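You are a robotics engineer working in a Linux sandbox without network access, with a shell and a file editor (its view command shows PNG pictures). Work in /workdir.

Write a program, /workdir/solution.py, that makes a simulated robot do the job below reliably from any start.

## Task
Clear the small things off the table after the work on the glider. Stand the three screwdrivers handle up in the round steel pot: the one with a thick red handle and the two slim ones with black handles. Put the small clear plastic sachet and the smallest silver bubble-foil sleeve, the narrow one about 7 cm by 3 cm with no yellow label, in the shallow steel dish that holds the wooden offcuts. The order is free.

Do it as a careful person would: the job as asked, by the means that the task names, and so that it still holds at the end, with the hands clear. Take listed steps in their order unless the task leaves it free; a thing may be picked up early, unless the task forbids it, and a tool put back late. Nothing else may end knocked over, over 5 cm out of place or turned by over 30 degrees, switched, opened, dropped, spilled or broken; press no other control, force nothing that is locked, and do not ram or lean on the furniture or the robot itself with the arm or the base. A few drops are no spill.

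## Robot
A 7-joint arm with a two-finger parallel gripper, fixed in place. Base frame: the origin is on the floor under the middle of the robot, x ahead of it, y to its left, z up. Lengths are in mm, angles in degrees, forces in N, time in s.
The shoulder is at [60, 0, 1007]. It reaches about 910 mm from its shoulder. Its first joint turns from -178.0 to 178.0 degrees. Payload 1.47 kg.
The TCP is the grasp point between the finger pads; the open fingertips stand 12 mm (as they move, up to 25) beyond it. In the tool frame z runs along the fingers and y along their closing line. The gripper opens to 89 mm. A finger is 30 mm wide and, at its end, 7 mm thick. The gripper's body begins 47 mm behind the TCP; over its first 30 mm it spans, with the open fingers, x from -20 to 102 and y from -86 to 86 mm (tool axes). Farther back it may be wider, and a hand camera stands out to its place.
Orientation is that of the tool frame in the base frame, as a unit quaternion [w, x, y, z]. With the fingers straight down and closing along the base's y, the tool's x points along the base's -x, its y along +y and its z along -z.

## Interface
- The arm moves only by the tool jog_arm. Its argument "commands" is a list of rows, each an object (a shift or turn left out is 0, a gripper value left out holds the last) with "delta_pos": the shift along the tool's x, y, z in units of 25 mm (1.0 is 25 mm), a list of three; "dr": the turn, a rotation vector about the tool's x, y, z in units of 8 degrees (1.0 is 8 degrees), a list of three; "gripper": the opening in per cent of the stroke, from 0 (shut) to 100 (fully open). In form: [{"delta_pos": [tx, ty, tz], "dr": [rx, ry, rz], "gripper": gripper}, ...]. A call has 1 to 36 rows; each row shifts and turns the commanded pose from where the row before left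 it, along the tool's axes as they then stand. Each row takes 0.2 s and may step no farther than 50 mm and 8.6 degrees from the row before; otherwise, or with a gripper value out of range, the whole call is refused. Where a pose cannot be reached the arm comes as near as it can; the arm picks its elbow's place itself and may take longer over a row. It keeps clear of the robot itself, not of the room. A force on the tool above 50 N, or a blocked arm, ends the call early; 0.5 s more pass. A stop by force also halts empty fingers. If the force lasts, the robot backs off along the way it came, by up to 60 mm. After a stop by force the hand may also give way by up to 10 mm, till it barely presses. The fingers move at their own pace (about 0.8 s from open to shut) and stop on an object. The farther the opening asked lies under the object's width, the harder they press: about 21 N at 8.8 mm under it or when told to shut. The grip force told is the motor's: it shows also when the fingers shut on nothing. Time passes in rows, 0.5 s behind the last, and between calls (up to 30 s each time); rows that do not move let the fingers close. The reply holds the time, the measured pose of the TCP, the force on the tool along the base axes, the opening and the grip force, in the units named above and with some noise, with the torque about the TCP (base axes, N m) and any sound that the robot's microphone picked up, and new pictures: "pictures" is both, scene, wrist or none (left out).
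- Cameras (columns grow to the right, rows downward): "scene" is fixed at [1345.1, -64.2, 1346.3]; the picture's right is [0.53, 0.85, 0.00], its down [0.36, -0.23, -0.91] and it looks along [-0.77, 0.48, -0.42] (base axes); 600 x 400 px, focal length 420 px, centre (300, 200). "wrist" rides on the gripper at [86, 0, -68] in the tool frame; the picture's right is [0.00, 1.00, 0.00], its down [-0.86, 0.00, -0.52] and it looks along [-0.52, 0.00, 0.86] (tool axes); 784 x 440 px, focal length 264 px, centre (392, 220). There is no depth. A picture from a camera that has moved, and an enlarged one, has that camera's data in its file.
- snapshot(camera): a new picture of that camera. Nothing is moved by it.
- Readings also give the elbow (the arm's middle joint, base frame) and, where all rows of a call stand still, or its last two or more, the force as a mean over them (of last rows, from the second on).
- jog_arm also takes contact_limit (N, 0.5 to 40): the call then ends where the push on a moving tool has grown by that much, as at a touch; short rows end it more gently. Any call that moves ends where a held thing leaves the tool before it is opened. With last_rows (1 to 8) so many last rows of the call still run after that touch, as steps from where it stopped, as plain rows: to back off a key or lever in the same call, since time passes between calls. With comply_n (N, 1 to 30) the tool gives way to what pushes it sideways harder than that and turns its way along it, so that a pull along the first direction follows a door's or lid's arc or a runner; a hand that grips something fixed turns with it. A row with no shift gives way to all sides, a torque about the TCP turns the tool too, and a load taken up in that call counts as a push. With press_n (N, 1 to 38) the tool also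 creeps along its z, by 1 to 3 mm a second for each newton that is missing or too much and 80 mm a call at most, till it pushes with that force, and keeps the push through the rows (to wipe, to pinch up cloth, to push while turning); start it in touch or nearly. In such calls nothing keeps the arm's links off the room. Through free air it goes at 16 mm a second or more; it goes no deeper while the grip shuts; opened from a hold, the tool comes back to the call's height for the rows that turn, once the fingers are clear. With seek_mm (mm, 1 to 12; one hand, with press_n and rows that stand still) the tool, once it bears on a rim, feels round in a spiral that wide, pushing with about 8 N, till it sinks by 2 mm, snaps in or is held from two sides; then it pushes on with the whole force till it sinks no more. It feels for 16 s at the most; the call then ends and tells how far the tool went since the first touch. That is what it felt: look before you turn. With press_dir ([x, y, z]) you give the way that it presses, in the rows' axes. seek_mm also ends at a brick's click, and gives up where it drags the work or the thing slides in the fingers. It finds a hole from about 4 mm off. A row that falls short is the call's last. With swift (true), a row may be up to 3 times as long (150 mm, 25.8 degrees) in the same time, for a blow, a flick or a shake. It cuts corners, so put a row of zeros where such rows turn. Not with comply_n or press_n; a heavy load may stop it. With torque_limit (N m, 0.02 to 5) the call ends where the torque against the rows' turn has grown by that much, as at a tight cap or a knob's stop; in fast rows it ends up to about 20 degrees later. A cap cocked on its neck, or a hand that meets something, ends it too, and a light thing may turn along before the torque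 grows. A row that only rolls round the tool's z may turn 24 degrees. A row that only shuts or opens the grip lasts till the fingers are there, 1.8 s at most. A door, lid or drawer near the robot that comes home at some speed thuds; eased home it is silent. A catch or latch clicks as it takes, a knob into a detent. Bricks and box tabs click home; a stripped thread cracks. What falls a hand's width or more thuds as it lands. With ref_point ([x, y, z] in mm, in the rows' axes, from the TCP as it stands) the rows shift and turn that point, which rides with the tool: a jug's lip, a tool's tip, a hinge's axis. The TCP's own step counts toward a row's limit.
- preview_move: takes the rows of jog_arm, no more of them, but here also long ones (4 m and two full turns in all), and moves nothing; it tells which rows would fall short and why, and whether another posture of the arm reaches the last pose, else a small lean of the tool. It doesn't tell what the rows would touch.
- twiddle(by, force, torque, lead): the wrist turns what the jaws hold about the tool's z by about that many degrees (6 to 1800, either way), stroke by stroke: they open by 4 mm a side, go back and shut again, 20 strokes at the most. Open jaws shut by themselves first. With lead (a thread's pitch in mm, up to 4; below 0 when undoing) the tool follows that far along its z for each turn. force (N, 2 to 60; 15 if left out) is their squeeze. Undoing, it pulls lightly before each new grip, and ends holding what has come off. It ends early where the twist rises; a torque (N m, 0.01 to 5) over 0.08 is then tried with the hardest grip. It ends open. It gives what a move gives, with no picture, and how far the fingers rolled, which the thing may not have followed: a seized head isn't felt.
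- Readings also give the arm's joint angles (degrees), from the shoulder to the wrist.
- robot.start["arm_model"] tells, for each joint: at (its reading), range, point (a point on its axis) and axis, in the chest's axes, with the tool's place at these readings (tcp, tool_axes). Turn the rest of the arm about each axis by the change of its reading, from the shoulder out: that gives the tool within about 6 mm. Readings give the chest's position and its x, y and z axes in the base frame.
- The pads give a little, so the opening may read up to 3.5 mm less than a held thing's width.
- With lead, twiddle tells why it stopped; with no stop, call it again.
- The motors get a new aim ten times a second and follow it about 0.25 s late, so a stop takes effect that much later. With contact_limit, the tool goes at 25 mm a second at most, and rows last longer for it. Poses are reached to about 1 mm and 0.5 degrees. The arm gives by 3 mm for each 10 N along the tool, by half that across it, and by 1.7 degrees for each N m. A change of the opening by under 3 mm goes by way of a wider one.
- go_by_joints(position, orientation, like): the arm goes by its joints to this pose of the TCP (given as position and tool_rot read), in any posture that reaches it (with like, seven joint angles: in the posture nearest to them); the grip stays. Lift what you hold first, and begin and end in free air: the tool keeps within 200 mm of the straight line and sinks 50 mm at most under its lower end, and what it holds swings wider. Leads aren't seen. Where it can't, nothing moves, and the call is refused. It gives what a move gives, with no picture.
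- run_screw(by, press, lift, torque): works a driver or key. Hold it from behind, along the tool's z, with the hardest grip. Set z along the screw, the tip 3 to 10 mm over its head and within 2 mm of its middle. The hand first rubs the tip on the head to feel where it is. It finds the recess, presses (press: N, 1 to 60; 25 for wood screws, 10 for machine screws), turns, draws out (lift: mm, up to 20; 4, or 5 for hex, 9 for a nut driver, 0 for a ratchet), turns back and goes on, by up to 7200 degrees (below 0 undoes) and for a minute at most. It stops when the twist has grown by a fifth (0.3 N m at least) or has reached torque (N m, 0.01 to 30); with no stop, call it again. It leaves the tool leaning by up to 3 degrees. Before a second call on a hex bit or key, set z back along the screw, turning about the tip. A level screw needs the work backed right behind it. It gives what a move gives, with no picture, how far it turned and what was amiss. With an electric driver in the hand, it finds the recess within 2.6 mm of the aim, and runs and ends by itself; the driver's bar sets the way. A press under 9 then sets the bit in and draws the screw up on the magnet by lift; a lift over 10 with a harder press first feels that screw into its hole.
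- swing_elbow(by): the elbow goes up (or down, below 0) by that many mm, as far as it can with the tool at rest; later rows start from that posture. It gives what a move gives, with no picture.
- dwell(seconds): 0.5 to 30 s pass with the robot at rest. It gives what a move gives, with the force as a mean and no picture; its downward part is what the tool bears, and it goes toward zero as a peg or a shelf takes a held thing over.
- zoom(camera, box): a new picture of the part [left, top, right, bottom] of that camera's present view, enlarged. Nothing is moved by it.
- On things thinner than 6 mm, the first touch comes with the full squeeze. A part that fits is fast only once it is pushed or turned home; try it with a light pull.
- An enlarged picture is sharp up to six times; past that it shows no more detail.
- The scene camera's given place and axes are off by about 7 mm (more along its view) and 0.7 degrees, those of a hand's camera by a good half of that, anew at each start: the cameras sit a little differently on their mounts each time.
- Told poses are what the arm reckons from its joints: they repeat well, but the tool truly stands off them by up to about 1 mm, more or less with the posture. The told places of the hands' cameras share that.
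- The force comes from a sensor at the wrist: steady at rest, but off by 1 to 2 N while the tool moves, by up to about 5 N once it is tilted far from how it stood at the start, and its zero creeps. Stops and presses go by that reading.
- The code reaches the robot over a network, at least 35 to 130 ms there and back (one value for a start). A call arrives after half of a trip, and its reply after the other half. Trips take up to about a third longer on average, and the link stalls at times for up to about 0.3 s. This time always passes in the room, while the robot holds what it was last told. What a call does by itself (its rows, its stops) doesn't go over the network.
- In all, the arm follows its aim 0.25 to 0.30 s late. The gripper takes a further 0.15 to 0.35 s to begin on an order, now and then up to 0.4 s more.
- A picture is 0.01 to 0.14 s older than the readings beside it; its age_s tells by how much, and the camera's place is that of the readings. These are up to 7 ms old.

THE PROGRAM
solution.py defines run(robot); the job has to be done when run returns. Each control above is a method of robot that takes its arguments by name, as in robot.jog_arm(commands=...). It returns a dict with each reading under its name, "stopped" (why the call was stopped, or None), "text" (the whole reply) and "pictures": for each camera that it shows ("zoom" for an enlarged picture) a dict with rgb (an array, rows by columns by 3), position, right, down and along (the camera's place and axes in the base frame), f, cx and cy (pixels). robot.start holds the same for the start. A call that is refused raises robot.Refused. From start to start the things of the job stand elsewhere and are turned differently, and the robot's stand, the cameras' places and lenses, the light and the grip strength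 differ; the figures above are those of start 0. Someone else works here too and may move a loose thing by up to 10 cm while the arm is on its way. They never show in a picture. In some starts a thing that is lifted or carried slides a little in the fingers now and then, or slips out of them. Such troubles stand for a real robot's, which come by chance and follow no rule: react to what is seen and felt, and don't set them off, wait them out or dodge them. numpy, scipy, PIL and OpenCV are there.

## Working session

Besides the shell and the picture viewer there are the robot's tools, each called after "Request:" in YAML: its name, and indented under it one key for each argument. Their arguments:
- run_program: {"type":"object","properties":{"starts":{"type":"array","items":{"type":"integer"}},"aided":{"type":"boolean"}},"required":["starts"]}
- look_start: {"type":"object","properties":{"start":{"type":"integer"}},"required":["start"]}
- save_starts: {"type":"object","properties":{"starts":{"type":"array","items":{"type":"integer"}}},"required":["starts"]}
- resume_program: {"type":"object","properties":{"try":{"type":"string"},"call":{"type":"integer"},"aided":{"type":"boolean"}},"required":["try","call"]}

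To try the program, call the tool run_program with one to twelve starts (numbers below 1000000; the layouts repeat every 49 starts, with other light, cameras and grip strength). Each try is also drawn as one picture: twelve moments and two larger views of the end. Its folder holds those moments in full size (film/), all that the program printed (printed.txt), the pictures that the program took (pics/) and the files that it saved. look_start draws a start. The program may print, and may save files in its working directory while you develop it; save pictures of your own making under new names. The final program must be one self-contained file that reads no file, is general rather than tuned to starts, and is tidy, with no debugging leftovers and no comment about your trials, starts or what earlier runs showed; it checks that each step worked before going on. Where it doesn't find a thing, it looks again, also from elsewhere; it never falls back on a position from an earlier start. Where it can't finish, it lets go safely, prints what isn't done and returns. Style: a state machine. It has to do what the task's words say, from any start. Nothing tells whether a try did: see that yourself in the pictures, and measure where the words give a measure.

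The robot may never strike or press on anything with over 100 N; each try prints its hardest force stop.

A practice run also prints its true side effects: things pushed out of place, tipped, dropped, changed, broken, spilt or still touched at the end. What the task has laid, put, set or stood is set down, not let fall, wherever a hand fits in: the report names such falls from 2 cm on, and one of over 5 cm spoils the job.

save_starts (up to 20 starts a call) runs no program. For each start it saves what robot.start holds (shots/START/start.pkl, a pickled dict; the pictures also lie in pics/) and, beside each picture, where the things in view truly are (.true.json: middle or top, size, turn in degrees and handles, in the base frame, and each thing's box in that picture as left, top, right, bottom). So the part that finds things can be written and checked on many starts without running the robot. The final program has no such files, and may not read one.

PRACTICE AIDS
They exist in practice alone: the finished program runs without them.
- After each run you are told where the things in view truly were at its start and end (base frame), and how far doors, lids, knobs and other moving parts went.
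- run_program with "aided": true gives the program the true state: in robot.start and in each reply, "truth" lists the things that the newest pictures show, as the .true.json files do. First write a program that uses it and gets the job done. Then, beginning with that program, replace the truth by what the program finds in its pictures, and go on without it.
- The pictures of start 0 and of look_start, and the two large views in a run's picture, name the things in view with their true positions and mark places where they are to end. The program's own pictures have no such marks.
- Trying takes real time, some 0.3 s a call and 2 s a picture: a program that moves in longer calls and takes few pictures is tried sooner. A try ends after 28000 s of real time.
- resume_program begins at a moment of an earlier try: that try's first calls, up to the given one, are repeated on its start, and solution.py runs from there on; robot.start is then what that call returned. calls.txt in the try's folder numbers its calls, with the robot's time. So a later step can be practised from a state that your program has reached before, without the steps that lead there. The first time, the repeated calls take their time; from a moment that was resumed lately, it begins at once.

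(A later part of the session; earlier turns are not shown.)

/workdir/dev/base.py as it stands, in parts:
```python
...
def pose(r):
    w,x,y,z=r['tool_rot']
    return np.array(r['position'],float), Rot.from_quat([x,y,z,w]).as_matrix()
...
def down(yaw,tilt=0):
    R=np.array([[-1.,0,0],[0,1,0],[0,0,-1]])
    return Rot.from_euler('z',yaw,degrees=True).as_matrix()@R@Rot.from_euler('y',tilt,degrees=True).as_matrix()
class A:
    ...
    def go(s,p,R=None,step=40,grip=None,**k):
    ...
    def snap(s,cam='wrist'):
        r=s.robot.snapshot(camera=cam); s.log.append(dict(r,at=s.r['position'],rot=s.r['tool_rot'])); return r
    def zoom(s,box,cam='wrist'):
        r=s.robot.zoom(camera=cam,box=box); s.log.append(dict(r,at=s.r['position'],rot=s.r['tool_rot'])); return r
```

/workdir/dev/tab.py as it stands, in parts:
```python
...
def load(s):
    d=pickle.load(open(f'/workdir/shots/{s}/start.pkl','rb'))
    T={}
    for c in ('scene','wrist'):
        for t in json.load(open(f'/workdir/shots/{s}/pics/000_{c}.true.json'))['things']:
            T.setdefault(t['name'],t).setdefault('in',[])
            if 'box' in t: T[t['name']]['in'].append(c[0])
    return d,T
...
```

```bash
cd /workdir; ls runs/003_start2 runs/003_start2/pics; cut -c1-900 runs/003_start2/printed.txt | sed -n 2,19p; grep -E '^[0-9]+ ' runs/003_start2/printed.txt | cut -c1-200; python3 -c "
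import cv2,numpy as np,pickle
L=pickle.load(open('runs/003_start2/log.pkl','rb'))
z=[l['pictures']['zoom']['rgb'][:,:,::-1] for l in L if 'zoom' in l['pictures']]
print(z[0].shape)
z.append(z[0]*0)
cv2.imwrite('dev/a.png',np.vstack([np.hstack(z[i:i+2]) for i in (0,2,4,6)]))
"
```

```text
runs/003_start2:
calls.txt
film
film.png
log.pkl
pics
printed.txt
solution.py

runs/003_start2/pics:
000_scene.json
000_scene.png
000_wrist.json
000_wrist.png
002_wrist.json
002_wrist.png
003_zoom.json
003_zoom.png
006_wrist.json
006_wrist.png
007_zoom.json
007_zoom.png
009_wrist.json
009_wrist.png
010_zoom.json
010_zoom.png
012_wrist.json
012_wrist.png
013_zoom.json
013_zoom.png
016_wrist.json
016_wrist.png
017_zoom.json
017_zoom.png
019_wrist.json
019_wrist.png
020_zoom.json
020_zoom.png
022_wrist.json
022_wrist.png
023_zoom.json
023_zoom.png
034_wrist.json
034_wrist.png
047_wrist.json
047_wrist.png
go [ 612.6 -491.7  967.8] err [-24.9  62.1  25.4] [ 0.32 -0.12 -4.68] None [131.5, -64.6, -117.6, 20.4, -56.2, 104.8, -173.0] [0.1, 0.1, 0.3] 88.7 4.0
{'stopped': None, 'text': 'taken', 'taken': ''}
{'stopped': None, 'text': '3.14 times; it has an f, cx and cy of its own', '3.14 times; it has an f, cx and cy of its own': ''} {'zoom': {'position': array([ 518.3, -377.7, 1060.4]), 'right': array([ 0.6012,  0.7991, -0.0036]), 'down': array([ 0.6844, -0.5126,  0.5185]), 'along': array([ 0.4125, -0.3142, -0.8551]), 'f': 831.4, 'cx': 392.0, 'cy': 440.0, 'age_s': 0.08, 'rgb': (440, 784, 3)}}
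go [ 393.4 -346.   972.8] err [0.2 0.1 0.3] [-0.04 -0.11 -0.16] None [61.4, -61.2, -75.3, 108.9, -58.0, 93.1, -139.1] [0.1, -0.1, -0.1] 88.7 6.3
go [ 556.3 -294.  1003.8] err [-0.4 -2.   0.3] [0.06 0.22 0.21] None [97.8, -57.1, -87.9, 80.1, -57.6, 97.3, -148.5] [0.3, 0.0, 0.1] 88.7 8.9
go [677.4 -83.2 967.8] err [0.  1.5 0.1] [ 0.09 -0.35  0.01] None [129.8, -60.9, -94.8, 70.8, -61.1, 95.1, -151.6] [-0.1, 0.2, 0.0] 88.7 11.2
go [473.6 -10.6 972.8] err [0.4 0.2 1.2] [-0.23  0.23  0.36] None [93.1, -60.6, -67.5, 122.3, -53.4, 91.1, -136.5] [0.0, -0.1, -0.1] 88.7 13.9
go [479.6 185.5 967.8] err [-0.2  0.2  0.7] [-0.22 -0.05 -0.27] None [124.4, -54.0, -75.8, 114.8, -51.6, 86.1, -141.6] [0.3, -0.2, 0.1] 88.7 15.6
go [383.8 210.9 965.8] err [-0.5 -0.7 -0.6] [ 0.5  -0.09 -0.03] None [119.1, -56.4, -64.6, 129.4, -49.5, 85.9, -138.3] [0.4, -0.2, 0.3] 88.7 16.9
{'stopped': None, 'text': 'every row is in reach', 'every row is in reach': ''}
{'stopped': None, 'text': 'would fall short: row 5, 6 (row 5: joint 1, 7 at its end (1 is at the shoulder); short by 44.0 mm and 2.0 degrees; no clear posture reaches the last pose from here)', 'would fall short': 'row 5, 6 (row 5: joint 1, 7 at its end (1 is at the shoulder); short by 44.0 mm and 2.0 degrees; no clear posture reaches the last pose from here)'}
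{'stopped': None, 'text': 'would fall short: row 3, 4, 5, 6, 7 (row 3: joint 2, 7 at its end (1 is at the shoulder); short by 14.0 mm and 9.0 degrees; another posture of the arm reaches the last pose)', 'would fall short': 'row 3, 4, 5, 6, 7 (row 3: joint 2, 7 at its end (1 is at the shoulder); short by 14.0 mm and 9.0 degrees; another posture of the arm reaches the last pose)'}
{'stopped': None, 'text': 'every row is in reach', 'every row is in reach': ''}
{'stopped': None, 'text': "would fall short: row 3, 4 (row 3: the arm would meet the robot's body; short by 17.0 mm and 2.0 degrees; no clear posture reaches the last pose from here)", 'would fall short': "row 3, 4 (row 3: the arm would meet the robot's body; short by 17.0 mm and 2.0 degrees; no clear posture reaches the last pose from here)"}
go [330  80 860] err [-0.4  1.6  0. ] [-0.23  0.23 -0.34] None [85.4, -68.2, -66.1, 157.1, -59.7, 78.6, -116.3] [0.4, 0.1, 0.3] 0.0 19.5
go [330  80 832] err [-0.1 -1.   0. ] [-0.11  0.34  0.23] None [85.5, -66.5, -71.9, 158.7, -64.6, 74.5, -115.4] [0.7, -0.2, 0.0] 0.0 20.3
go [330  80 805] err [ 0.3 -0.5 19.8] [-0.11  0.23  0.23] stopped in row 9: the force on the tool changed by as much as was asked; the commanded pose now lies on the row's line, as far along as the tool got [85.8, -66.0, -73.5, 159.0, -65.9, 73.3, -115.1] [-0.1, -0.2, 0.4] 0.0 23.5
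0 time: 23.5
0 time: 23.5
10 [329.7, 79.8, 825.5]
20 [329.6, 80.0, 825.5]
30 [330.5, 79.7, 825.4]
40 [329.7, 80.0, 825.0]
50 [330.0, 80.0, 824.0]
60 [329.8, 80.5, 822.9]
80 [330.5, 79.4, 818.6]
100 [330.1, 80.3, 812.4]
(440, 784, 3)
```

View /workdir/dev/a.png

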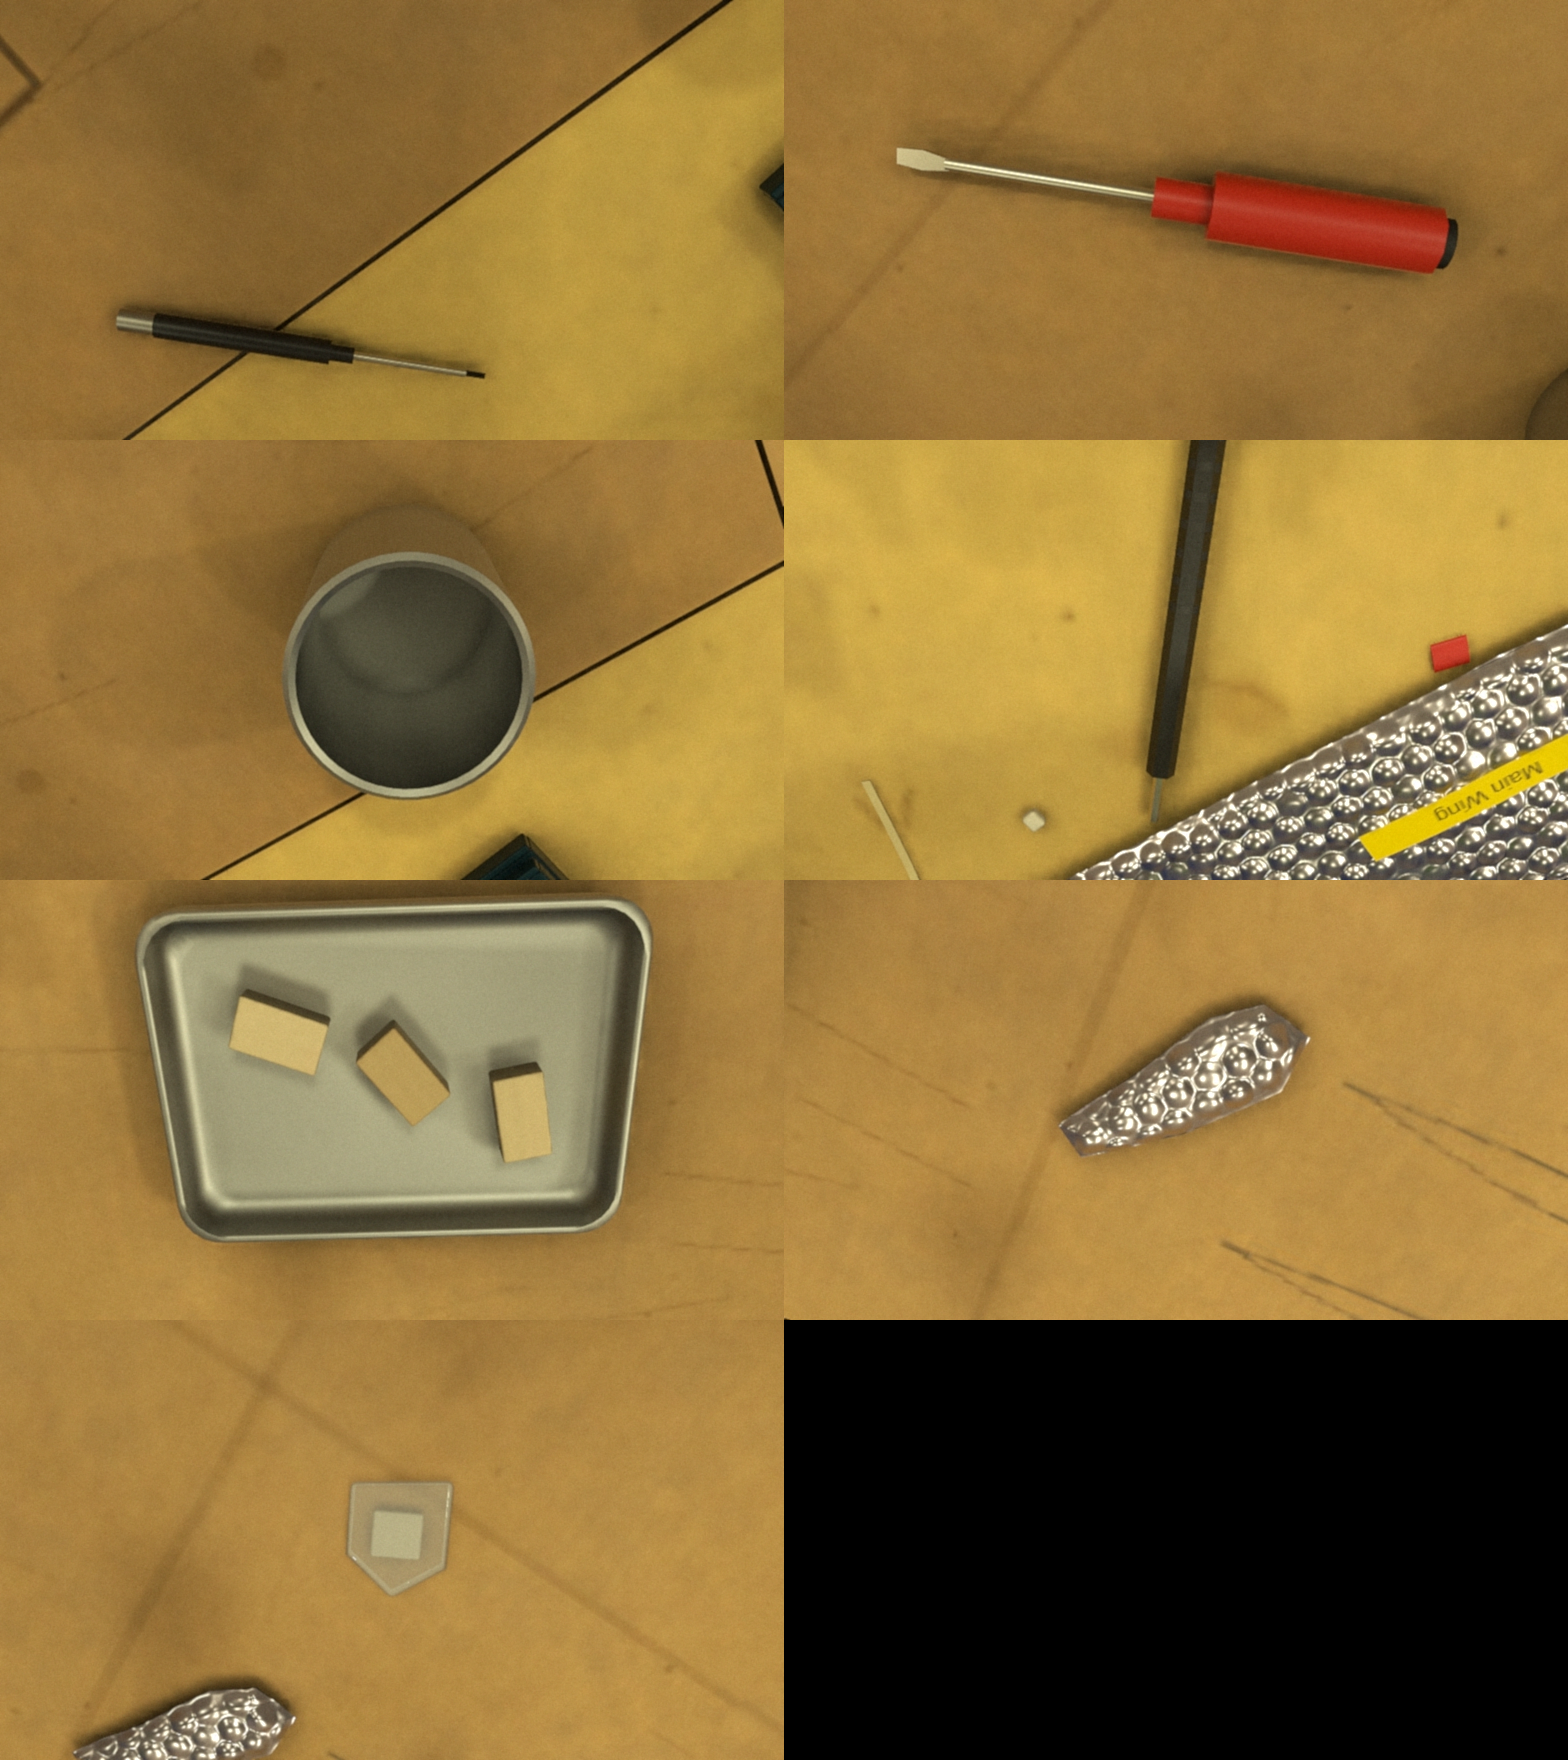

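```bash
cd /workdir; cat dev/base.py > solution.py; cat >> solution.py <<'E'
def proj(c,P):
    d=np.array(P)-c['position']; z=d@c['along']
    return np.array([c['cx']+c['f']*(d@c['right'])/z,c['cy']+c['f']*(d@c['down'])/z])
def run(robot):
    a=A(robot)
    sc=robot.start['pictures']['scene']
    p=np.array([420,-200,930.])
    v=p+[0,0,100]-sc['position']; v/=np.linalg.norm(v)
    z=np.array([0,0,-1.]); z=z-v*(v@z); z/=np.linalg.norm(z)
    for k,R in enumerate([np.c_[np.cross(v,z),v,z],np.c_[v,np.cross(z,v),z]]):
        for g in (10,50):
            a.go(p,R,grip=g)
            a.r=robot.jog_arm(commands=[{'gripper':g}])
            u=proj(sc,p-z*40)
            a.zoom([int(u[0]-60),int(u[1]-40),int(u[0]+60),int(u[1]+40)],'scene')
            if k==0: a.snap()
        u=proj(sc,p-z*140)
        a.zoom([int(u[0]-135),max(0,int(u[1]-90)),int(u[0]+135),int(u[1]+90)],'scene')
    q=Rot.from_matrix(down(0)).as_quat()[[3,0,1,2]].tolist()
    for like in ([0,-20,0,110,0,90,0],[0,-20,0,110,0,90,170],[-60,-40,20,110,15,100,130]):
        try:
            a.r=robot.go_by_joints(position=[400,0,1050],orientation=q,like=like); print(a.r['text'])
        except robot.Refused as e: print('refused',e)
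        a.go([400,0,1050]);a.go([400,0,950]); a.go([400,-200,950]); a.go([400,0,1050])
    q=Rot.from_matrix(down(180)).as_quat()[[3,0,1,2]].tolist()
    for like in ([0,-20,0,110,0,90,0],):
        try:
            a.r=robot.go_by_joints(position=[400,0,1050],orientation=q,like=like); print(a.r['text'])
        except robot.Refused as e: print('refused',e)
        a.go([400,0,1050]);a.go([400,0,950]); a.go([400,-200,950]); a.go([600,-200,950]);a.go([300,200,950]); a.go([400,0,1050])
    pickle.dump(a.log,open('log.pkl','wb'))
E
python3 - <<'E'
import pickle
for s in range(36):
    d=pickle.load(open(f'/workdir/shots/{s}/start.pkl','rb'))
    import sys; sys.path.insert(0,'/workdir/dev')
    from base import *
    p,R=pose(d); c=d['pictures']['wrist']
    print(s,d['position'],d['joint angles'],c['f'],c['rgb'].shape[:2],(R.T@(c['position']-p)).round(0),(R.T@c['along']).round(2),d['pictures']['scene']['f'])
E
```

```text
0 [305.4, 96.4, 1173.9] [65.0, -42.1, -22.8, 113.7, -15.6, 105.5, -136.6] 264.5 (440, 784) [ 86.  -0. -67.] [-0.52 -0.    0.86] 419.6
1 [302.1, 105.2, 1175.7] [61.5, -40.4, -20.3, 113.4, -13.4, 104.8, -137.8] 264.5 (440, 784) [ 87.   1. -67.] [-0.52  0.    0.86] 451.7
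2 [384.9, 70.8, 1199.1] [79.6, -35.1, -39.6, 98.7, -22.6, 108.3, -142.0] 264.5 (440, 784) [ 87.  -0. -67.] [-0.52  0.    0.86] 499.6
3 [350.3, 72.6, 1140.2] [71.9, -43.5, -33.1, 116.2, -22.6, 101.4, -138.3] 264.5 (440, 784) [ 87.  -0. -68.] [-0.52 -0.    0.86] 426.3
4 [413.9, 260.3, 1097.8] [37.5, -7.4, -1.1, 103.6, -0.2, 83.8, -143.6] 264.5 (440, 784) [ 86.  -0. -67.] [-0.52  0.    0.86] 477.5
5 [390.5, -27.7, 1167.5] [-80.7, -43.7, 42.1, 105.3, 29.1, 107.7, 142.0] 264.5 (440, 784) [ 87.   0. -67.] [-0.52 -0.    0.86] 415.2
6 [359.8, 83.4, 1107.1] [70.3, -42.4, -34.5, 121.5, -22.5, 95.1, -138.7] 264.5 (440, 784) [ 87.   0. -68.] [-0.52  0.    0.86] 519.3
7 [391.4, 2.5, 1154.1] [-78.5, -47.4, 42.8, 107.9, 31.7, 107.7, 144.4] 264.5 (440, 784) [ 88.  -0. -67.] [-0.52  0.    0.86] 549.5
8 [403.6, 262.5, 1147.1] [38.5, -6.9, -1.1, 94.9, -0.1, 92.0, -142.6] 264.5 (440, 784) [ 87.  -0. -67.] [-0.52  0.    0.86] 393.7
9 [391.4, -9.2, 1118.5] [-78.5, -49.8, 43.9, 115.1, 32.9, 103.1, 141.5] 264.5 (440, 784) [ 87.   0. -67.] [-0.52  0.    0.86] 526.3
10 [143.9, 407.4, 1171.3] [78.3, -8.7, 0.1, 92.5, 0.0, 96.2, -101.7] 264.5 (440, 784) [ 87.   0. -68.] [-0.52 -0.    0.86] 467.2
11 [385.8, 69.6, 1198.8] [89.4, -40.2, -42.2, 98.0, -27.8, 111.5, -136.3] 264.5 (440, 784) [ 87.  -1. -67.] [-0.52 -0.    0.86] 484.6
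12 [328.0, 326.5, 1154.0] [50.2, -8.4, 0.4, 95.3, 0.1, 93.2, -129.5] 264.5 (440, 784) [ 86.   0. -67.] [-0.52 -0.    0.86] 472.2
13 [320.0, -171.3, 1134.7] [-35.8, -30.3, 1.6, 117.3, 0.8, 93.0, 145.7] 264.5 (440, 784) [ 87.   0. -68.] [-0.52 -0.    0.86] 374.5
14 [227.8, 402.6, 1193.7] [66.7, -2.9, 0.7, 82.5, 0.0, 100.5, -112.6] 264.5 (440, 784) [ 87.  -0. -68.] [-0.52  0.    0.86] 451.3
15 [291.2, 359.4, 1184.6] [56.5, -5.4, 0.7, 86.8, 0.1, 98.6, -122.8] 264.5 (440, 784) [ 87.  -0. -68.] [-0.52 -0.    0.86] 443.6
16 [352.4, 114.5, 1200.2] [73.3, -32.6, -30.9, 101.5, -16.9, 106.7, -138.2] 264.5 (440, 784) [ 86.   0. -67.] [-0.52 -0.    0.86] 480.5
17 [177.1, 378.1, 1135.4] [71.3, -14.5, 1.2, 104.3, 0.3, 90.2, -107.5] 264.5 (440, 784) [ 87.   1. -68.] [-0.52 -0.    0.86] 425.7
18 [295.2, -315.1, 1103.6] [-52.2, -16.0, -0.9, 111.0, -0.2, 85.1, 127.0] 264.5 (440, 784) [ 87.   0. -67.] [-0.52 -0.    0.86] 405.1
19 [371.9, 229.3, 1115.0] [54.0, -17.6, -14.4, 110.0, -4.3, 87.1, -139.6] 264.5 (440, 784) [ 87.  -0. -67.] [-0.52  0.    0.86] 455.0
20 [390.9, -15.4, 1112.7] [-78.9, -50.2, 44.0, 116.3, 33.0, 102.2, 140.7] 264.5 (440, 784) [ 87.   0. -67.] [-0.52  0.    0.86] 428.8
21 [293.7, 127.9, 1170.1] [56.7, -38.4, -15.5, 114.7, -9.8, 102.6, -137.9] 264.5 (440, 784) [ 86.  -0. -68.] [-0.52 -0.    0.86] 534.1
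22 [407.8, 252.9, 1177.7] [36.4, -5.5, -0.3, 88.1, -0.1, 97.4, -144.2] 264.5 (440, 784) [ 87.  -1. -67.] [-0.52  0.    0.86] 422.9
23 [353.0, -299.5, 1114.0] [-28.8, -11.3, -14.7, 104.4, -2.8, 86.6, 136.9] 264.5 (440, 784) [ 87.   0. -67.] [-0.52 -0.    0.86] 468.8
24 [340.2, 314.5, 1172.8] [47.1, -7.6, 1.1, 91.1, 0.1, 96.4, -131.8] 264.5 (440, 784) [ 86.   0. -68.] [-0.52 -0.    0.86] 438.5
25 [441.2, 33.3, 1195.8] [81.0, -28.4, -51.2, 91.6, -22.6, 105.7, -153.1] 264.5 (440, 784) [ 86.  -0. -68.] [-0.52  0.    0.86] 492.0
26 [127.5, 437.5, 1093.8] [80.4, -6.8, 0.8, 103.6, 0.1, 83.2, -98.8] 264.5 (440, 784) [ 86.  -1. -67.] [-0.52  0.    0.86] 420.9
27 [223.0, 303.1, 1098.4] [59.6, -25.6, 1.6, 119.9, 0.7, 85.7, -119.0] 264.5 (440, 784) [ 87.  -0. -67.] [-0.52 -0.    0.86] 454.6
28 [379.8, 94.9, 1172.4] [71.5, -32.7, -34.9, 105.3, -18.4, 101.9, -142.7] 264.5 (440, 784) [ 86.   1. -67.] [-0.52  0.    0.86] 478.2
29 [389.8, -36.2, 1117.0] [-80.6, -48.3, 43.4, 115.7, 31.6, 101.6, 138.7] 264.5 (440, 784) [ 87.  -0. -67.] [-0.52  0.    0.86] 471.3
30 [326.2, 328.5, 1173.4] [49.8, -7.2, 1.0, 90.6, 0.1, 96.5, -129.1] 264.5 (440, 784) [ 87.   0. -67.] [-0.52  0.    0.86] 434.5
31 [433.9, 205.9, 1170.6] [35.0, -6.6, -5.6, 90.5, -0.6, 96.1, -150.7] 264.5 (440, 784) [ 87.   0. -67.] [-0.52 -0.    0.86] 395.2
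32 [368.7, 132.0, 1142.7] [71.1, -32.3, -32.0, 111.7, -16.6, 96.2, -138.5] 264.5 (440, 784) [ 86.  -1. -67.] [-0.52  0.    0.86] 421.2
33 [320.4, 333.9, 1146.9] [51.7, -8.7, 0.3, 96.7, 0.0, 91.9, -128.0] 264.5 (440, 784) [ 86.   1. -67.] [-0.52 -0.    0.86] 492.8
34 [149.7, 448.8, 1120.9] [78.5, -3.1, 0.2, 95.1, 0.0, 88.0, -101.3] 264.5 (440, 784) [ 87.   0. -68.] [-0.52 -0.    0.86] 542.7
35 [363.5, 145.3, 1113.3] [67.5, -32.0, -29.3, 117.6, -15.1, 91.0, -138.2] 264.5 (440, 784) [ 87.  -0. -67.] [-0.52 -0.    0.86] 549.5
```

Request:
run_program:
  starts: [2]
  aided: true

```text
start 2: the program ran to its end; ended at 56 s after 38 calls; force stops 0; side effects: none; picture: runs/004_start2/film.png
truly, at the start (base frame, mm): hex driver middle [654.0, -80.0, 804.0], turned 164.0 degrees; brush pot middle [536.0, -282.0, 840.0], turned 4.0 degrees; foam model stand middle [915.0, -63.0, 943.0], turned -90.0 degrees; precision screwdriver middle [595.0, -476.0, 804.0], turned -137.0 degrees; flat screwdriver middle [377.0, -329.0, 809.0], turned 35.0 degrees; padded propeller sleeve middle [458.0, 176.0, 804.0], turned -54.0 degrees; parts dish middle [450.0, -10.0, 809.0], turned -90.0 degrees; small spares sachet middle [364.0, 198.0, 802.0], turned 68.0 degrees; balsa offcut middle [460.0, 25.0, 810.0], turned -170.0 degrees; balsa offcut middle [448.0, -8.0, 810.0], turned -140.0 degrees; balsa offcut middle [436.0, -41.0, 810.0], turned -110.0 degrees; port aileron middle [801.0, 109.0, 1086.0], turned to 0.0 degrees (shut -18.0, open 18.0)
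truly, at the end (base frame, mm): hex driver middle [654.0, -80.0, 804.0], turned 164.0 degrees; brush pot middle [536.0, -282.0, 840.0], turned 4.0 degrees; foam model stand middle [915.0, -63.0, 943.0], turned -90.0 degrees; precision screwdriver middle [595.0, -476.0, 804.0], turned -137.0 degrees; flat screwdriver middle [377.0, -329.0, 809.0], turned 35.0 degrees; padded propeller sleeve middle [458.0, 176.0, 804.0], turned -54.0 degrees; parts dish middle [450.0, -10.0, 809.0], turned -90.0 degrees; small spares sachet middle [364.0, 198.0, 802.0], turned 68.0 degrees; balsa offcut middle [448.0, -8.0, 810.0], turned -140.0 degrees; balsa offcut middle [436.0, -41.0, 810.0], turned -110.0 degrees; balsa offcut middle [460.0, 25.0, 810.0], turned -170.0 degrees; shrink tube offcut middle [669.0, -5.0, 801.0], turned -80.0 degrees; padded wing sleeve middle [716.0, -24.0, 806.0], turned -90.0 degrees; port aileron middle [801.0, 109.0, 1086.0], turned to 0.0 degrees (shut -18.0, open 18.0); padded tail sleeve middle [735.0, 112.0, 805.0], turned -90.0 degrees; carbon glider wing middle [819.0, -50.0, 1095.0], turned -90.0 degrees
truly, parts that move: port aileron turns from -18 (shut) to 18 (open) degrees: 0 at the start, 0 to 0 on the way, 0 at the end; starboard aileron turns from -18 (shut) to 18 (open) degrees: 5.5 at the start, 5.5 to 5.5 on the way, 5.5 at the end; servo tester knob turns from -70 (shut) to 70 (open) degrees: 0 at the start, 0 to 0 on the way, 0 at the end
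28.9, 7.5, 78.7, 172.3] [0.1, -0.3, 0.3] 44.0 25.0
go [400   0 950] err [-0.1  0.   0. ] [-0.    0.23  0.  ] None [-19.6, -25.6, 17.8, 143.2, 8.7, 61.6, 172.2] [-0.2, 0.1, 0.2] 44.0 26.2
go [ 400 -200  950] err [-0.4 -0.7  0.7] [ 0.   -0.23 -0.  ] None [-31.9, -13.3, 1.2, 133.7, 0.5, 59.5, 148.8] [0.5, -0.3, 0.3] 44.0 28.1
go [ 400    0 1050] err [ 1.5 -0.3 -0.3] [0. 0. 0.] None [-22.0, -28.5, 17.3, 128.8, 8.4, 78.6, 171.4] [-0.2, 0.0, 0.2] 44.0 30.7
time: 33.1
position: [399.7, 0.6, 1049.8]
tool_rot: [0.0, -0.002, 1.0, 0.002]
force: [0.2, -0.3, 0.5]
moment: [0.05, 0.02, 0.0]
opening: 44.0
grip_force: 0.0
joint angles: [-59.4, -41.3, 42.6, 127.6, 26.8, 85.9, 153.0]
elbow: [7.0, 159.9, 1253.0]
chest position: [0.0, -0.1, 1006.7]
chest axes: [[1.0, 0.0, 0.0], [0.0, 1.0, 0.0], [0.0, 0.0, 1.0]]
go [ 400    0 1050] err [ 0.1 -0.9  0.6] [0. 0. 0.] None [-59.6, -41.1, 42.5, 127.4, 26.6, 85.9, 152.9] [0.2, -0.1, 0.2] 44.0 33.9
go [400   0 950] err [-0.4 -0.3 -0.2] [-0.    0.11  0.  ] None [-58.3, -39.8, 50.1, 141.5, 31.7, 69.9, 152.0] [0.3, 0.0, 0.3] 44.0 35.1
go [ 400 -200  950] err [0.1 1.7 1.1] [ 0.   -0.11 -0.  ] None [-77.5, -18.8, 43.8, 133.3, 14.9, 61.4, 137.2] [0.0, -0.3, 0.1] 44.0 37.5
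go [ 400    0 1050] err [-0.1  0.4 -0.9] [ 0.23 -0.11  0.11] None [-62.2, -43.1, 44.1, 127.5, 28.5, 86.8, 151.3] [0.1, -0.1, -0.1] 44.0 39.2
time: 43.8
position: [400.2, -0.5, 1050.6]
tool_rot: [0.001, 1.0, 0.001, -0.002]
force: [0.0, -0.2, 0.2]
moment: [0.02, 0.01, 0.0]
opening: 44.0
grip_force: 0.1
joint angles: [-0.8, -27.0, 0.7, 128.8, 0.2, 78.4, -0.4]
elbow: [-26.1, 2.0, 1291.9]
chest position: [0.0, -0.1, 1006.7]
chest axes: [[1.0, 0.0, 0.0], [0.0, 1.0, 0.0], [0.0, 0.0, 1.0]]
go [ 400    0 1050] err [-0.3  0.8 -0.3] [0. 0. 0.] None [-0.8, -27.0, 0.8, 129.0, 0.3, 78.3, -0.2] [0.0, 0.1, 0.1] 44.0 44.6
go [400   0 950] err [ 0.  -0.4 -0.2] [-0.    0.11  0.  ] None [-0.8, -24.2, 0.7, 143.3, 0.2, 61.0, -0.3] [0.2, -0.2, 0.1] 44.0 45.8
go [ 400 -200  950] err [ 0.1 -0.4  0. ] [ 0.23  0.11 -0.  ] None [-11.2, -13.9, -18.2, 133.7, -4.9, 59.6, -26.5] [0.0, -0.4, 0.0] 44.0 47.4
go [ 600 -200  950] err [ 0.4  0.1 -0.5] [-0.11 -0.11  0.  ] None [-8.4, 21.9, -14.3, 92.0, 5.6, 67.0, -24.0] [0.2, -0.5, 0.3] 44.0 49.0
go [300 200 950] err [ 1.2  0.3 -0.2] [-0.11 -0.    0.11] None [19.6, -31.7, 18.1, 147.5, 10.5, 63.4, 30.3] [0.0, -0.2, 0.1] 44.0 52.9
go [ 400    0 1050] err [-0.2  1.3  0. ] [-0.    0.11 -0.11] None [6.9, -27.3, -5.2, 129.1, -2.5, 78.2, 2.7] [0.0, 0.0, 0.1] 44.0 55.7
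```

```bash
cd /workdir; python3 -c "
import cv2,numpy as np,pickle
from dev.base import *
L=pickle.load(open('runs/004_start2/log.pkl','rb'))
out=[]
k=0
for l in L:
    if 'zoom' in l['pictures']:
        c=l['pictures']['zoom']; p,R=pose({'position':l['at'],'tool_rot':l['rot']})
        ax=0 if k<3 else 1
        s=2 if k%3<2 else 1
        u,v=np.meshgrid((np.arange(520)-260)/s,(np.arange(440)-440)/s+40)
        P=p+u[...,None]*R[:,ax]+v[...,None]*R[:,2]-c['position']
        z=P@c['along']
        im=cv2.remap(c['rgb'][:,:,::-1].copy(),(c['cx']+c['f']*(P@c['right'])/z).astype('f4'),(c['cy']+c['f']*(P@c['down'])/z).astype('f4'),cv2.INTER_LINEAR)
        im=(255*(im/255.)**0.6).astype('u1')
        for g in range(-400,400,20 if s==2 else 50):
            cv2.line(im,(260+g*s,0),(260+g*s,440),(255,200,0) if g else (0,0,255),1); cv2.line(im,(0,440+(g-40)*s),(520,440+(g-40)*s),(255,200,0) if g else (0,0,255),1)
        out.append(im); k+=1
w=[l['pictures']['wrist']['rgb'][:,2:-2,::-1] for l in L if 'wrist' in l['pictures']]
cv2.imwrite('dev/a.png',np.vstack([np.hstack(out[:3]),np.hstack(out[3:]),np.hstack(w)]))
"
```

```text
(no output)
```

View /workdir/dev/a.png

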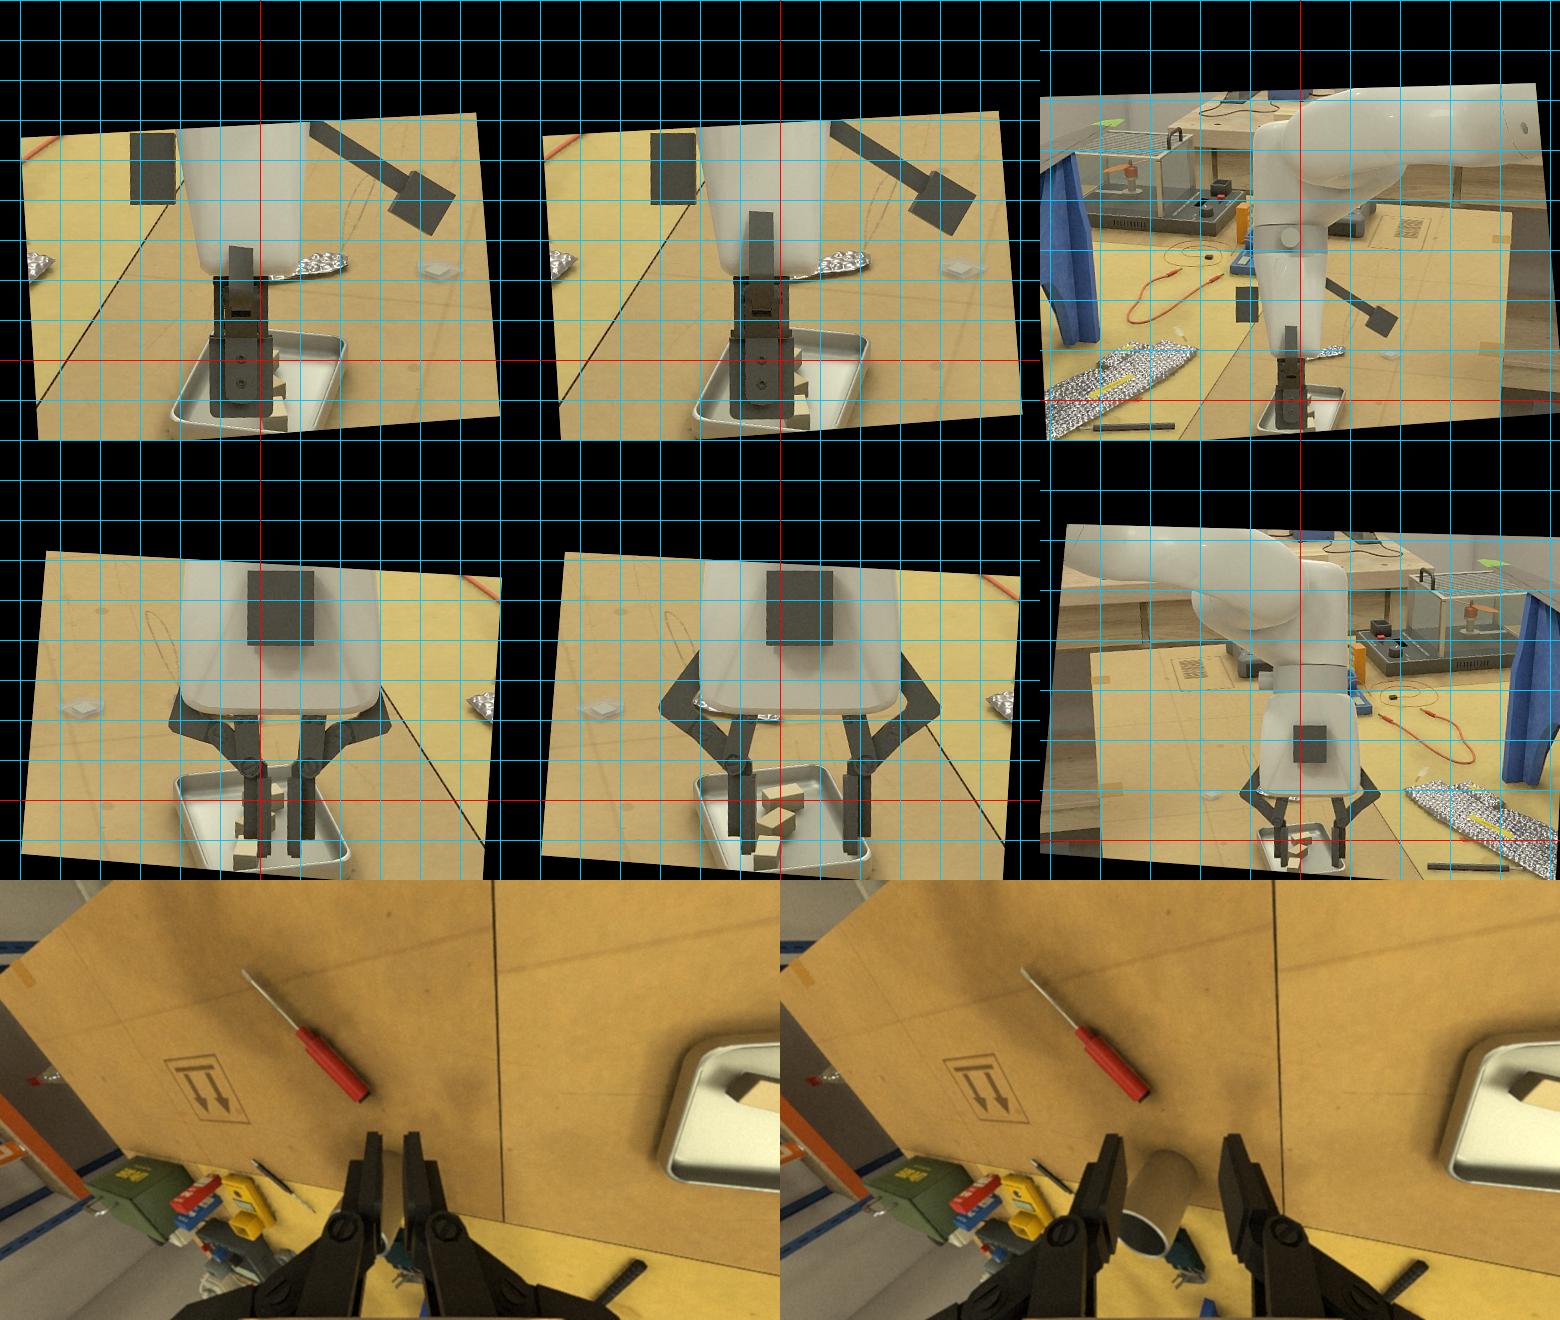

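```bash
cd /workdir; mkdir -p src; cat > dev/k.py <<'E'
import numpy as np, cv2, pickle
from scipy.spatial.transform import Rotation
DOWN=np.diag([1.,-1,-1])
def aim(yaw,tilt=0.,roll=0.):
    return Rotation.from_euler('ZYX',[yaw,-tilt,roll],degrees=True).as_matrix()@DOWN
class Kinematics:
    def __init__(self,start):
        m=start['arm_model']; C=np.array(start['chest axes']).T; o=np.array(start['chest position'])
        self.at=np.radians(m['at']); self.limits=np.radians(m['range'])
        self.points=np.array(m['point'])@C.T+o
        self.axes=np.array(m['axis'])@C.T; self.axes/=np.linalg.norm(self.axes,axis=1)[:,None]
        self.tcp=C@np.array(m['tcp'])+o
        self.tool=C@np.array(m['tool_axes']).T
        self.shoulder=self.points[0]
    def forward(self,q):
        n=len(q); R=np.tile(np.eye(3),(n,1,1)); t=np.zeros((n,3)); P=[];A=[]
        for i,(p,a) in enumerate(zip(self.points,self.axes)):
            P.append(R@p+t); A.append(R@a)
            R=R@Rotation.from_rotvec(np.outer(q[:,i]-self.at[i],a)).as_matrix()
            t=P[-1]-R@p
        return R@self.tcp+t,R@self.tool,np.stack(P,1),np.stack(A,1)
    def solve(self,p,R):
        p=np.reshape(p,(-1,3));R=np.reshape(R,(-1,3,3))
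        w=p-250*R[:,:,2]-self.shoulder
        az=np.arctan2(w[:,1],w[:,0]); yaw=np.arctan2(R[:,0,1],-R[:,1,1])
        ref=np.tile(np.radians([0,0,0,110,0,70,0.]),(len(p),1)); ref[:,0]=az; ref[:,6]=(az-yaw+np.pi)%(2*np.pi)-np.pi
        lo,hi=self.limits.T+np.radians([[8],[-8]])
        q=np.clip(ref,lo,hi)
        for it in range(40):
            t,T,P,A=self.forward(q)
            e=np.c_[(p-t)/300,Rotation.from_matrix(R@T.transpose(0,2,1)).as_rotvec()]
            J=np.concatenate([np.cross(A,t[:,None]-P)/300,A],2).transpose(0,2,1)
            pull=(ref-q)*(0.2 if it<25 else 0)
            Jt=J.transpose(0,2,1)
            dq=pull+(Jt@np.linalg.solve(J@Jt+0.003*np.eye(6),e[...,None]-J@pull[...,None]))[...,0]
            q=np.clip(q+np.clip(dq,-.4,.4),lo,hi)
        return q,np.linalg.norm(e,axis=1)<0.003
E
(cat dev/base.py dev/k.py; cat <<'E'
def run(robot):
    a=A(robot); K=Kinematics(robot.start)
    a.log.append(dict(robot.start,at=robot.start['position'],rot=robot.start['tool_rot']))
    V=[(-50,400,30,-30),(-25,340,0,120),(5,430,35,0),(35,340,0,-120),(60,400,30,30)]
    for az,r,tilt,tw in V:
        p=K.shoulder+[r*np.cos(np.radians(az)),r*np.sin(np.radians(az)),110]
        R=aim(az+tw,tilt); q,ok=K.solve(p,R)
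        try:
            a.r=robot.go_by_joints(position=p.tolist(),orientation=Rot.from_matrix(R).as_quat()[[3,0,1,2]].tolist(),like=np.degrees(q[0]).tolist())
        except robot.Refused as e:
            print('refused',e); a.go(p,R)
        a.r=robot.jog_arm(commands=[{}],pictures='wrist')
        a.log.append(dict(a.r,at=a.r['position'],rot=a.r['tool_rot']))
    pickle.dump(a.log,open('log.pkl','wb'))
E
) > solution.py; python3 - <<'E'
import sys; sys.path.insert(0,'/workdir/dev')
from k import *
from tab import load
d,T=load(2); K=Kinematics(d)
print(K.forward(np.radians([[-0.8, -27.0, 0.7, 128.8, 0.2, 78.4, -0.4],[-77.5, -18.8, 43.8, 133.3, 14.9, 61.4, 137.2]]))[:2])
for name,tilt,z in(('pick45',45,830),('pick35',35,830),('pick0',0,826),('pick20',20,830),('place45',-45,1020),('place45',-45,920)):
  print(name,z)
  for r in range(200,851,50):
    ys=range(0,181,20)
    q,ok=K.solve([[60+r,0,z]]*len(ys),[aim(y,tilt) for y in ys])
    print(r,' '.join((f"{np.degrees(a[4]):4.0f},{np.degrees(a[5]):3.0f},{np.degrees(a[6]):4.0f}" if o else '      -      ') for a,o in zip(q,ok))) if r%100==0 or r==650 else 0
E
```

```text
(array([[ 4.00033704e+02, -1.60242862e-01,  1.05044480e+03],
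       [ 4.00438512e+02, -1.98465869e+02,  9.50848151e+02]]), array([[[ 9.99990011e-01,  2.82423224e-03, -3.55782322e-03],
        [ 2.81637263e-03, -9.99994586e-01, -2.07223914e-03],
        [-3.56305187e-03,  2.06189595e-03, -9.99992149e-01]],

       [[-9.99991512e-01, -4.14741747e-03,  6.55464975e-04],
        [-4.14500487e-03,  9.99987922e-01,  2.89341480e-03],
        [-6.66855168e-04,  2.89037224e-03, -9.99996224e-01]]]))
pick45 830
200       -             -             -             -         40, 65,-148   32, 70,-156   24, 73,-162       -             -             -      
300       -             -             -         67, 50,-140   51, 60,-146   39, 68,-151   28, 75,-157   18, 80,-164       -             -      
400    0,-44,  -0  128, 21,-143   95, 33,-136   71, 47,-137   54, 58,-140   39, 68,-144   27, 78,-150   18, 87,-158       -             -      
500    0,-34,   0  123, 18,-137   92, 30,-130   68, 44,-129   50, 57,-131   36, 71,-135   25, 85,-142   16, 98,-152    8,108,-164       -      
600   -0,-25,   0  110, 18,-121   79, 26,-118   56, 41,-116   41, 59,-119   29, 78,-124   20,101,-131       -             -             -      
650   -0,-19,   0   -8,-11, -28   61, 19,-105   47, 40,-108   35, 62,-113   25, 86,-118       -             -             -             -      
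700   -0,-13,   0   -2, -6, -33   36, 16, -86   39, 43,-100   30, 68,-106       -             -             -             -             -      
800   -0,  1,   0    9,  9, -41   25, 30, -72       -             -             -             -             -             -             -      
pick35 830
200       -             -             -             -             -         29, 63,-147   22, 67,-156   15, 69,-164       -             -      
300       -             -             -         57, 41,-125   46, 51,-135   35, 60,-145   26, 66,-153   17, 71,-162       -             -      
400    0,-21,  -0    2,-14, -35   79, 25,-117   61, 38,-123   47, 50,-131   35, 60,-139   25, 69,-148   16, 76,-157       -             -      
500    0,-15,   0   92,  8,-105   71, 23,-109   56, 37,-115   42, 51,-123   31, 64,-131   22, 75,-141   14, 86,-152    7, 93,-165       -      
600   -0, -7,   0    9, -2, -37   48, 19, -89   42, 37,-102   33, 54,-112   25, 71,-122   18, 88,-132       -             -             -      
650   -0, -2,   0   11,  3, -38   34, 20, -78   35, 40, -95   29, 58,-106   22, 78,-116       -             -             -             -      
700   -0,  4,   0   12,  9, -38   27, 25, -70   28, 44, -89   24, 66,-100       -             -             -             -             -      
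800   -0, 19,   0   10, 25, -34   17, 41, -59       -             -             -             -             -             -             -      
pick0 826
200       -             -             -             -             -             -             -             -             -             -      
300   -0, 37,   0   -0, 37, -20   -0, 37, -40   -0, 37, -60   -0, 37, -80    0, 37,-100    0, 37,-120    0, 37,-140    0, 37,-160       -      
400    0, 37,   0    0, 37, -20    0, 37, -40    0, 37, -60    0, 37, -80    0, 37,-100    0, 37,-120    0, 37,-140    0, 37,-160       -      
500    0, 43,   0    0, 43, -20    0, 43, -40    0, 43, -60   -0, 43, -80   -0, 43,-100   -0, 43,-120   -0, 43,-140   -0, 43,-160       -      
600    0, 52,  -0    0, 52, -20    0, 52, -40    0, 52, -60    0, 52, -80   -0, 52,-100   -0, 52,-120   -0, 52,-140   -0, 52,-160       -      
650    0, 59,  -0    0, 59, -20    0, 59, -40    0, 59, -60    0, 59, -80    0, 59,-100    0, 59,-120    0, 59,-140    0, 59,-160       -      
700    0, 70,  -0    0, 70, -20    0, 70, -40    0, 70, -60    0, 70, -80    0, 70,-100    0, 70,-120    0, 70,-140    0, 70,-160       -      
800       -             -             -             -             -             -             -             -             -             -      
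pick20 830
200       -             -             -             -             -             -         15, 57,-144   11, 59,-157       -             -      
300       -             -         27, 22, -69   32, 32, -95   30, 41,-114   25, 48,-130   19, 53,-143   13, 57,-156       -             -      
400   -0,  7,   0   30, 12, -47   38, 22, -76   37, 32, -97   32, 41,-113   25, 48,-127   19, 55,-140   12, 60,-153    6, 63,-167       -      
500   -0, 11,   0   21, 15, -40   30, 24, -69   30, 34, -90   26, 44,-106   21, 53,-121   16, 61,-136   11, 67,-150    5, 71,-165       -      
600   -0, 19,   0   12, 22, -32   19, 30, -59   21, 40, -81   20, 51, -99   16, 62,-115   12, 72,-130    8, 80,-146    4, 86,-163       -      
650   -0, 24,   0    9, 27, -29   15, 34, -55   17, 45, -77   17, 56, -95   14, 69,-112   10, 81,-127    6, 98,-143       -             -      
700   -0, 30,   0    7, 33, -28   12, 41, -52   14, 52, -73   14, 65, -91   11, 84,-107       -             -             -             -      
800    0, 54,  -0       -             -             -             -             -             -             -             -             -      
place45 1020
200    0,113,   0   -8,113, -10  -15,110, -21  -21,107, -32  -27,103, -43  -32, 99, -56  -37, 96, -71  -40, 95, -90       -             -      
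300    0,115,   0   -9,113, -12  -18,109, -24  -26,103, -35  -33, 95, -47  -39, 86, -61  -43, 74, -77  -42, 59, -99       -             -      
400    0,122,   0  -10,119, -15  -20,113, -29  -29,103, -40  -37, 93, -51  -44, 80, -62  -49, 64, -76  -49, 44, -96  -29, 20,-133  -18, 13,-167
500       -             -        -19,123, -38  -28,108, -48  -37, 93, -57  -45, 78, -66  -52, 61, -77  -55, 41, -92  -46, 17,-119       -      
600       -             -             -             -        -31, 98, -69  -41, 78, -75  -49, 60, -83  -54, 40, -96  -49, 19,-118       -      
650       -             -             -             -             -        -36, 80, -81  -44, 60, -88  -49, 39,-100  -42, 19,-123       -      
700       -             -             -             -             -        -28, 88, -90  -37, 61, -95  -41, 40,-107  -31, 20,-132       -      
800       -             -             -             -             -             -             -        -24, 50,-121  -16, 30,-144       -      
place45 920
200    0, 96,   0   -7, 95,  -8  -15, 93, -17  -22, 90, -25  -28, 87, -35  -33, 83, -46       -             -             -             -      
300    0, 99,  -0   -9, 98, -10  -18, 94, -20  -26, 88, -29  -35, 81, -38  -43, 72, -49  -50, 60, -62       -             -             -      
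400    0,107,  -0   -9,105, -13  -18, 98, -25  -28, 90, -34  -38, 80, -43  -48, 68, -51  -59, 54, -61  -71, 35, -72   -9, -6,-140  -17,-15,-167
500    0,125,  -0   -9,120, -18  -17,108, -32  -26, 95, -42  -36, 81, -50  -48, 67, -57  -60, 52, -64  -73, 33, -72  -91, 13, -76       -      
600       -             -             -        -20,114, -56  -31, 86, -61  -41, 67, -67  -53, 50, -73  -66, 31, -79  -78, 11, -88  -14,-11,-167
650       -             -             -             -        -26, 95, -68  -36, 70, -73  -47, 49, -79  -57, 29, -87  -39,  2,-117  -15, -7,-167
700       -             -             -             -             -        -30, 75, -80  -39, 51, -86  -44, 28, -97  -19,  5,-134  -15, -2,-167
800       -             -             -             -             -             -             -        -26, 38,-114  -15, 17,-140  -19, 11,-167
```

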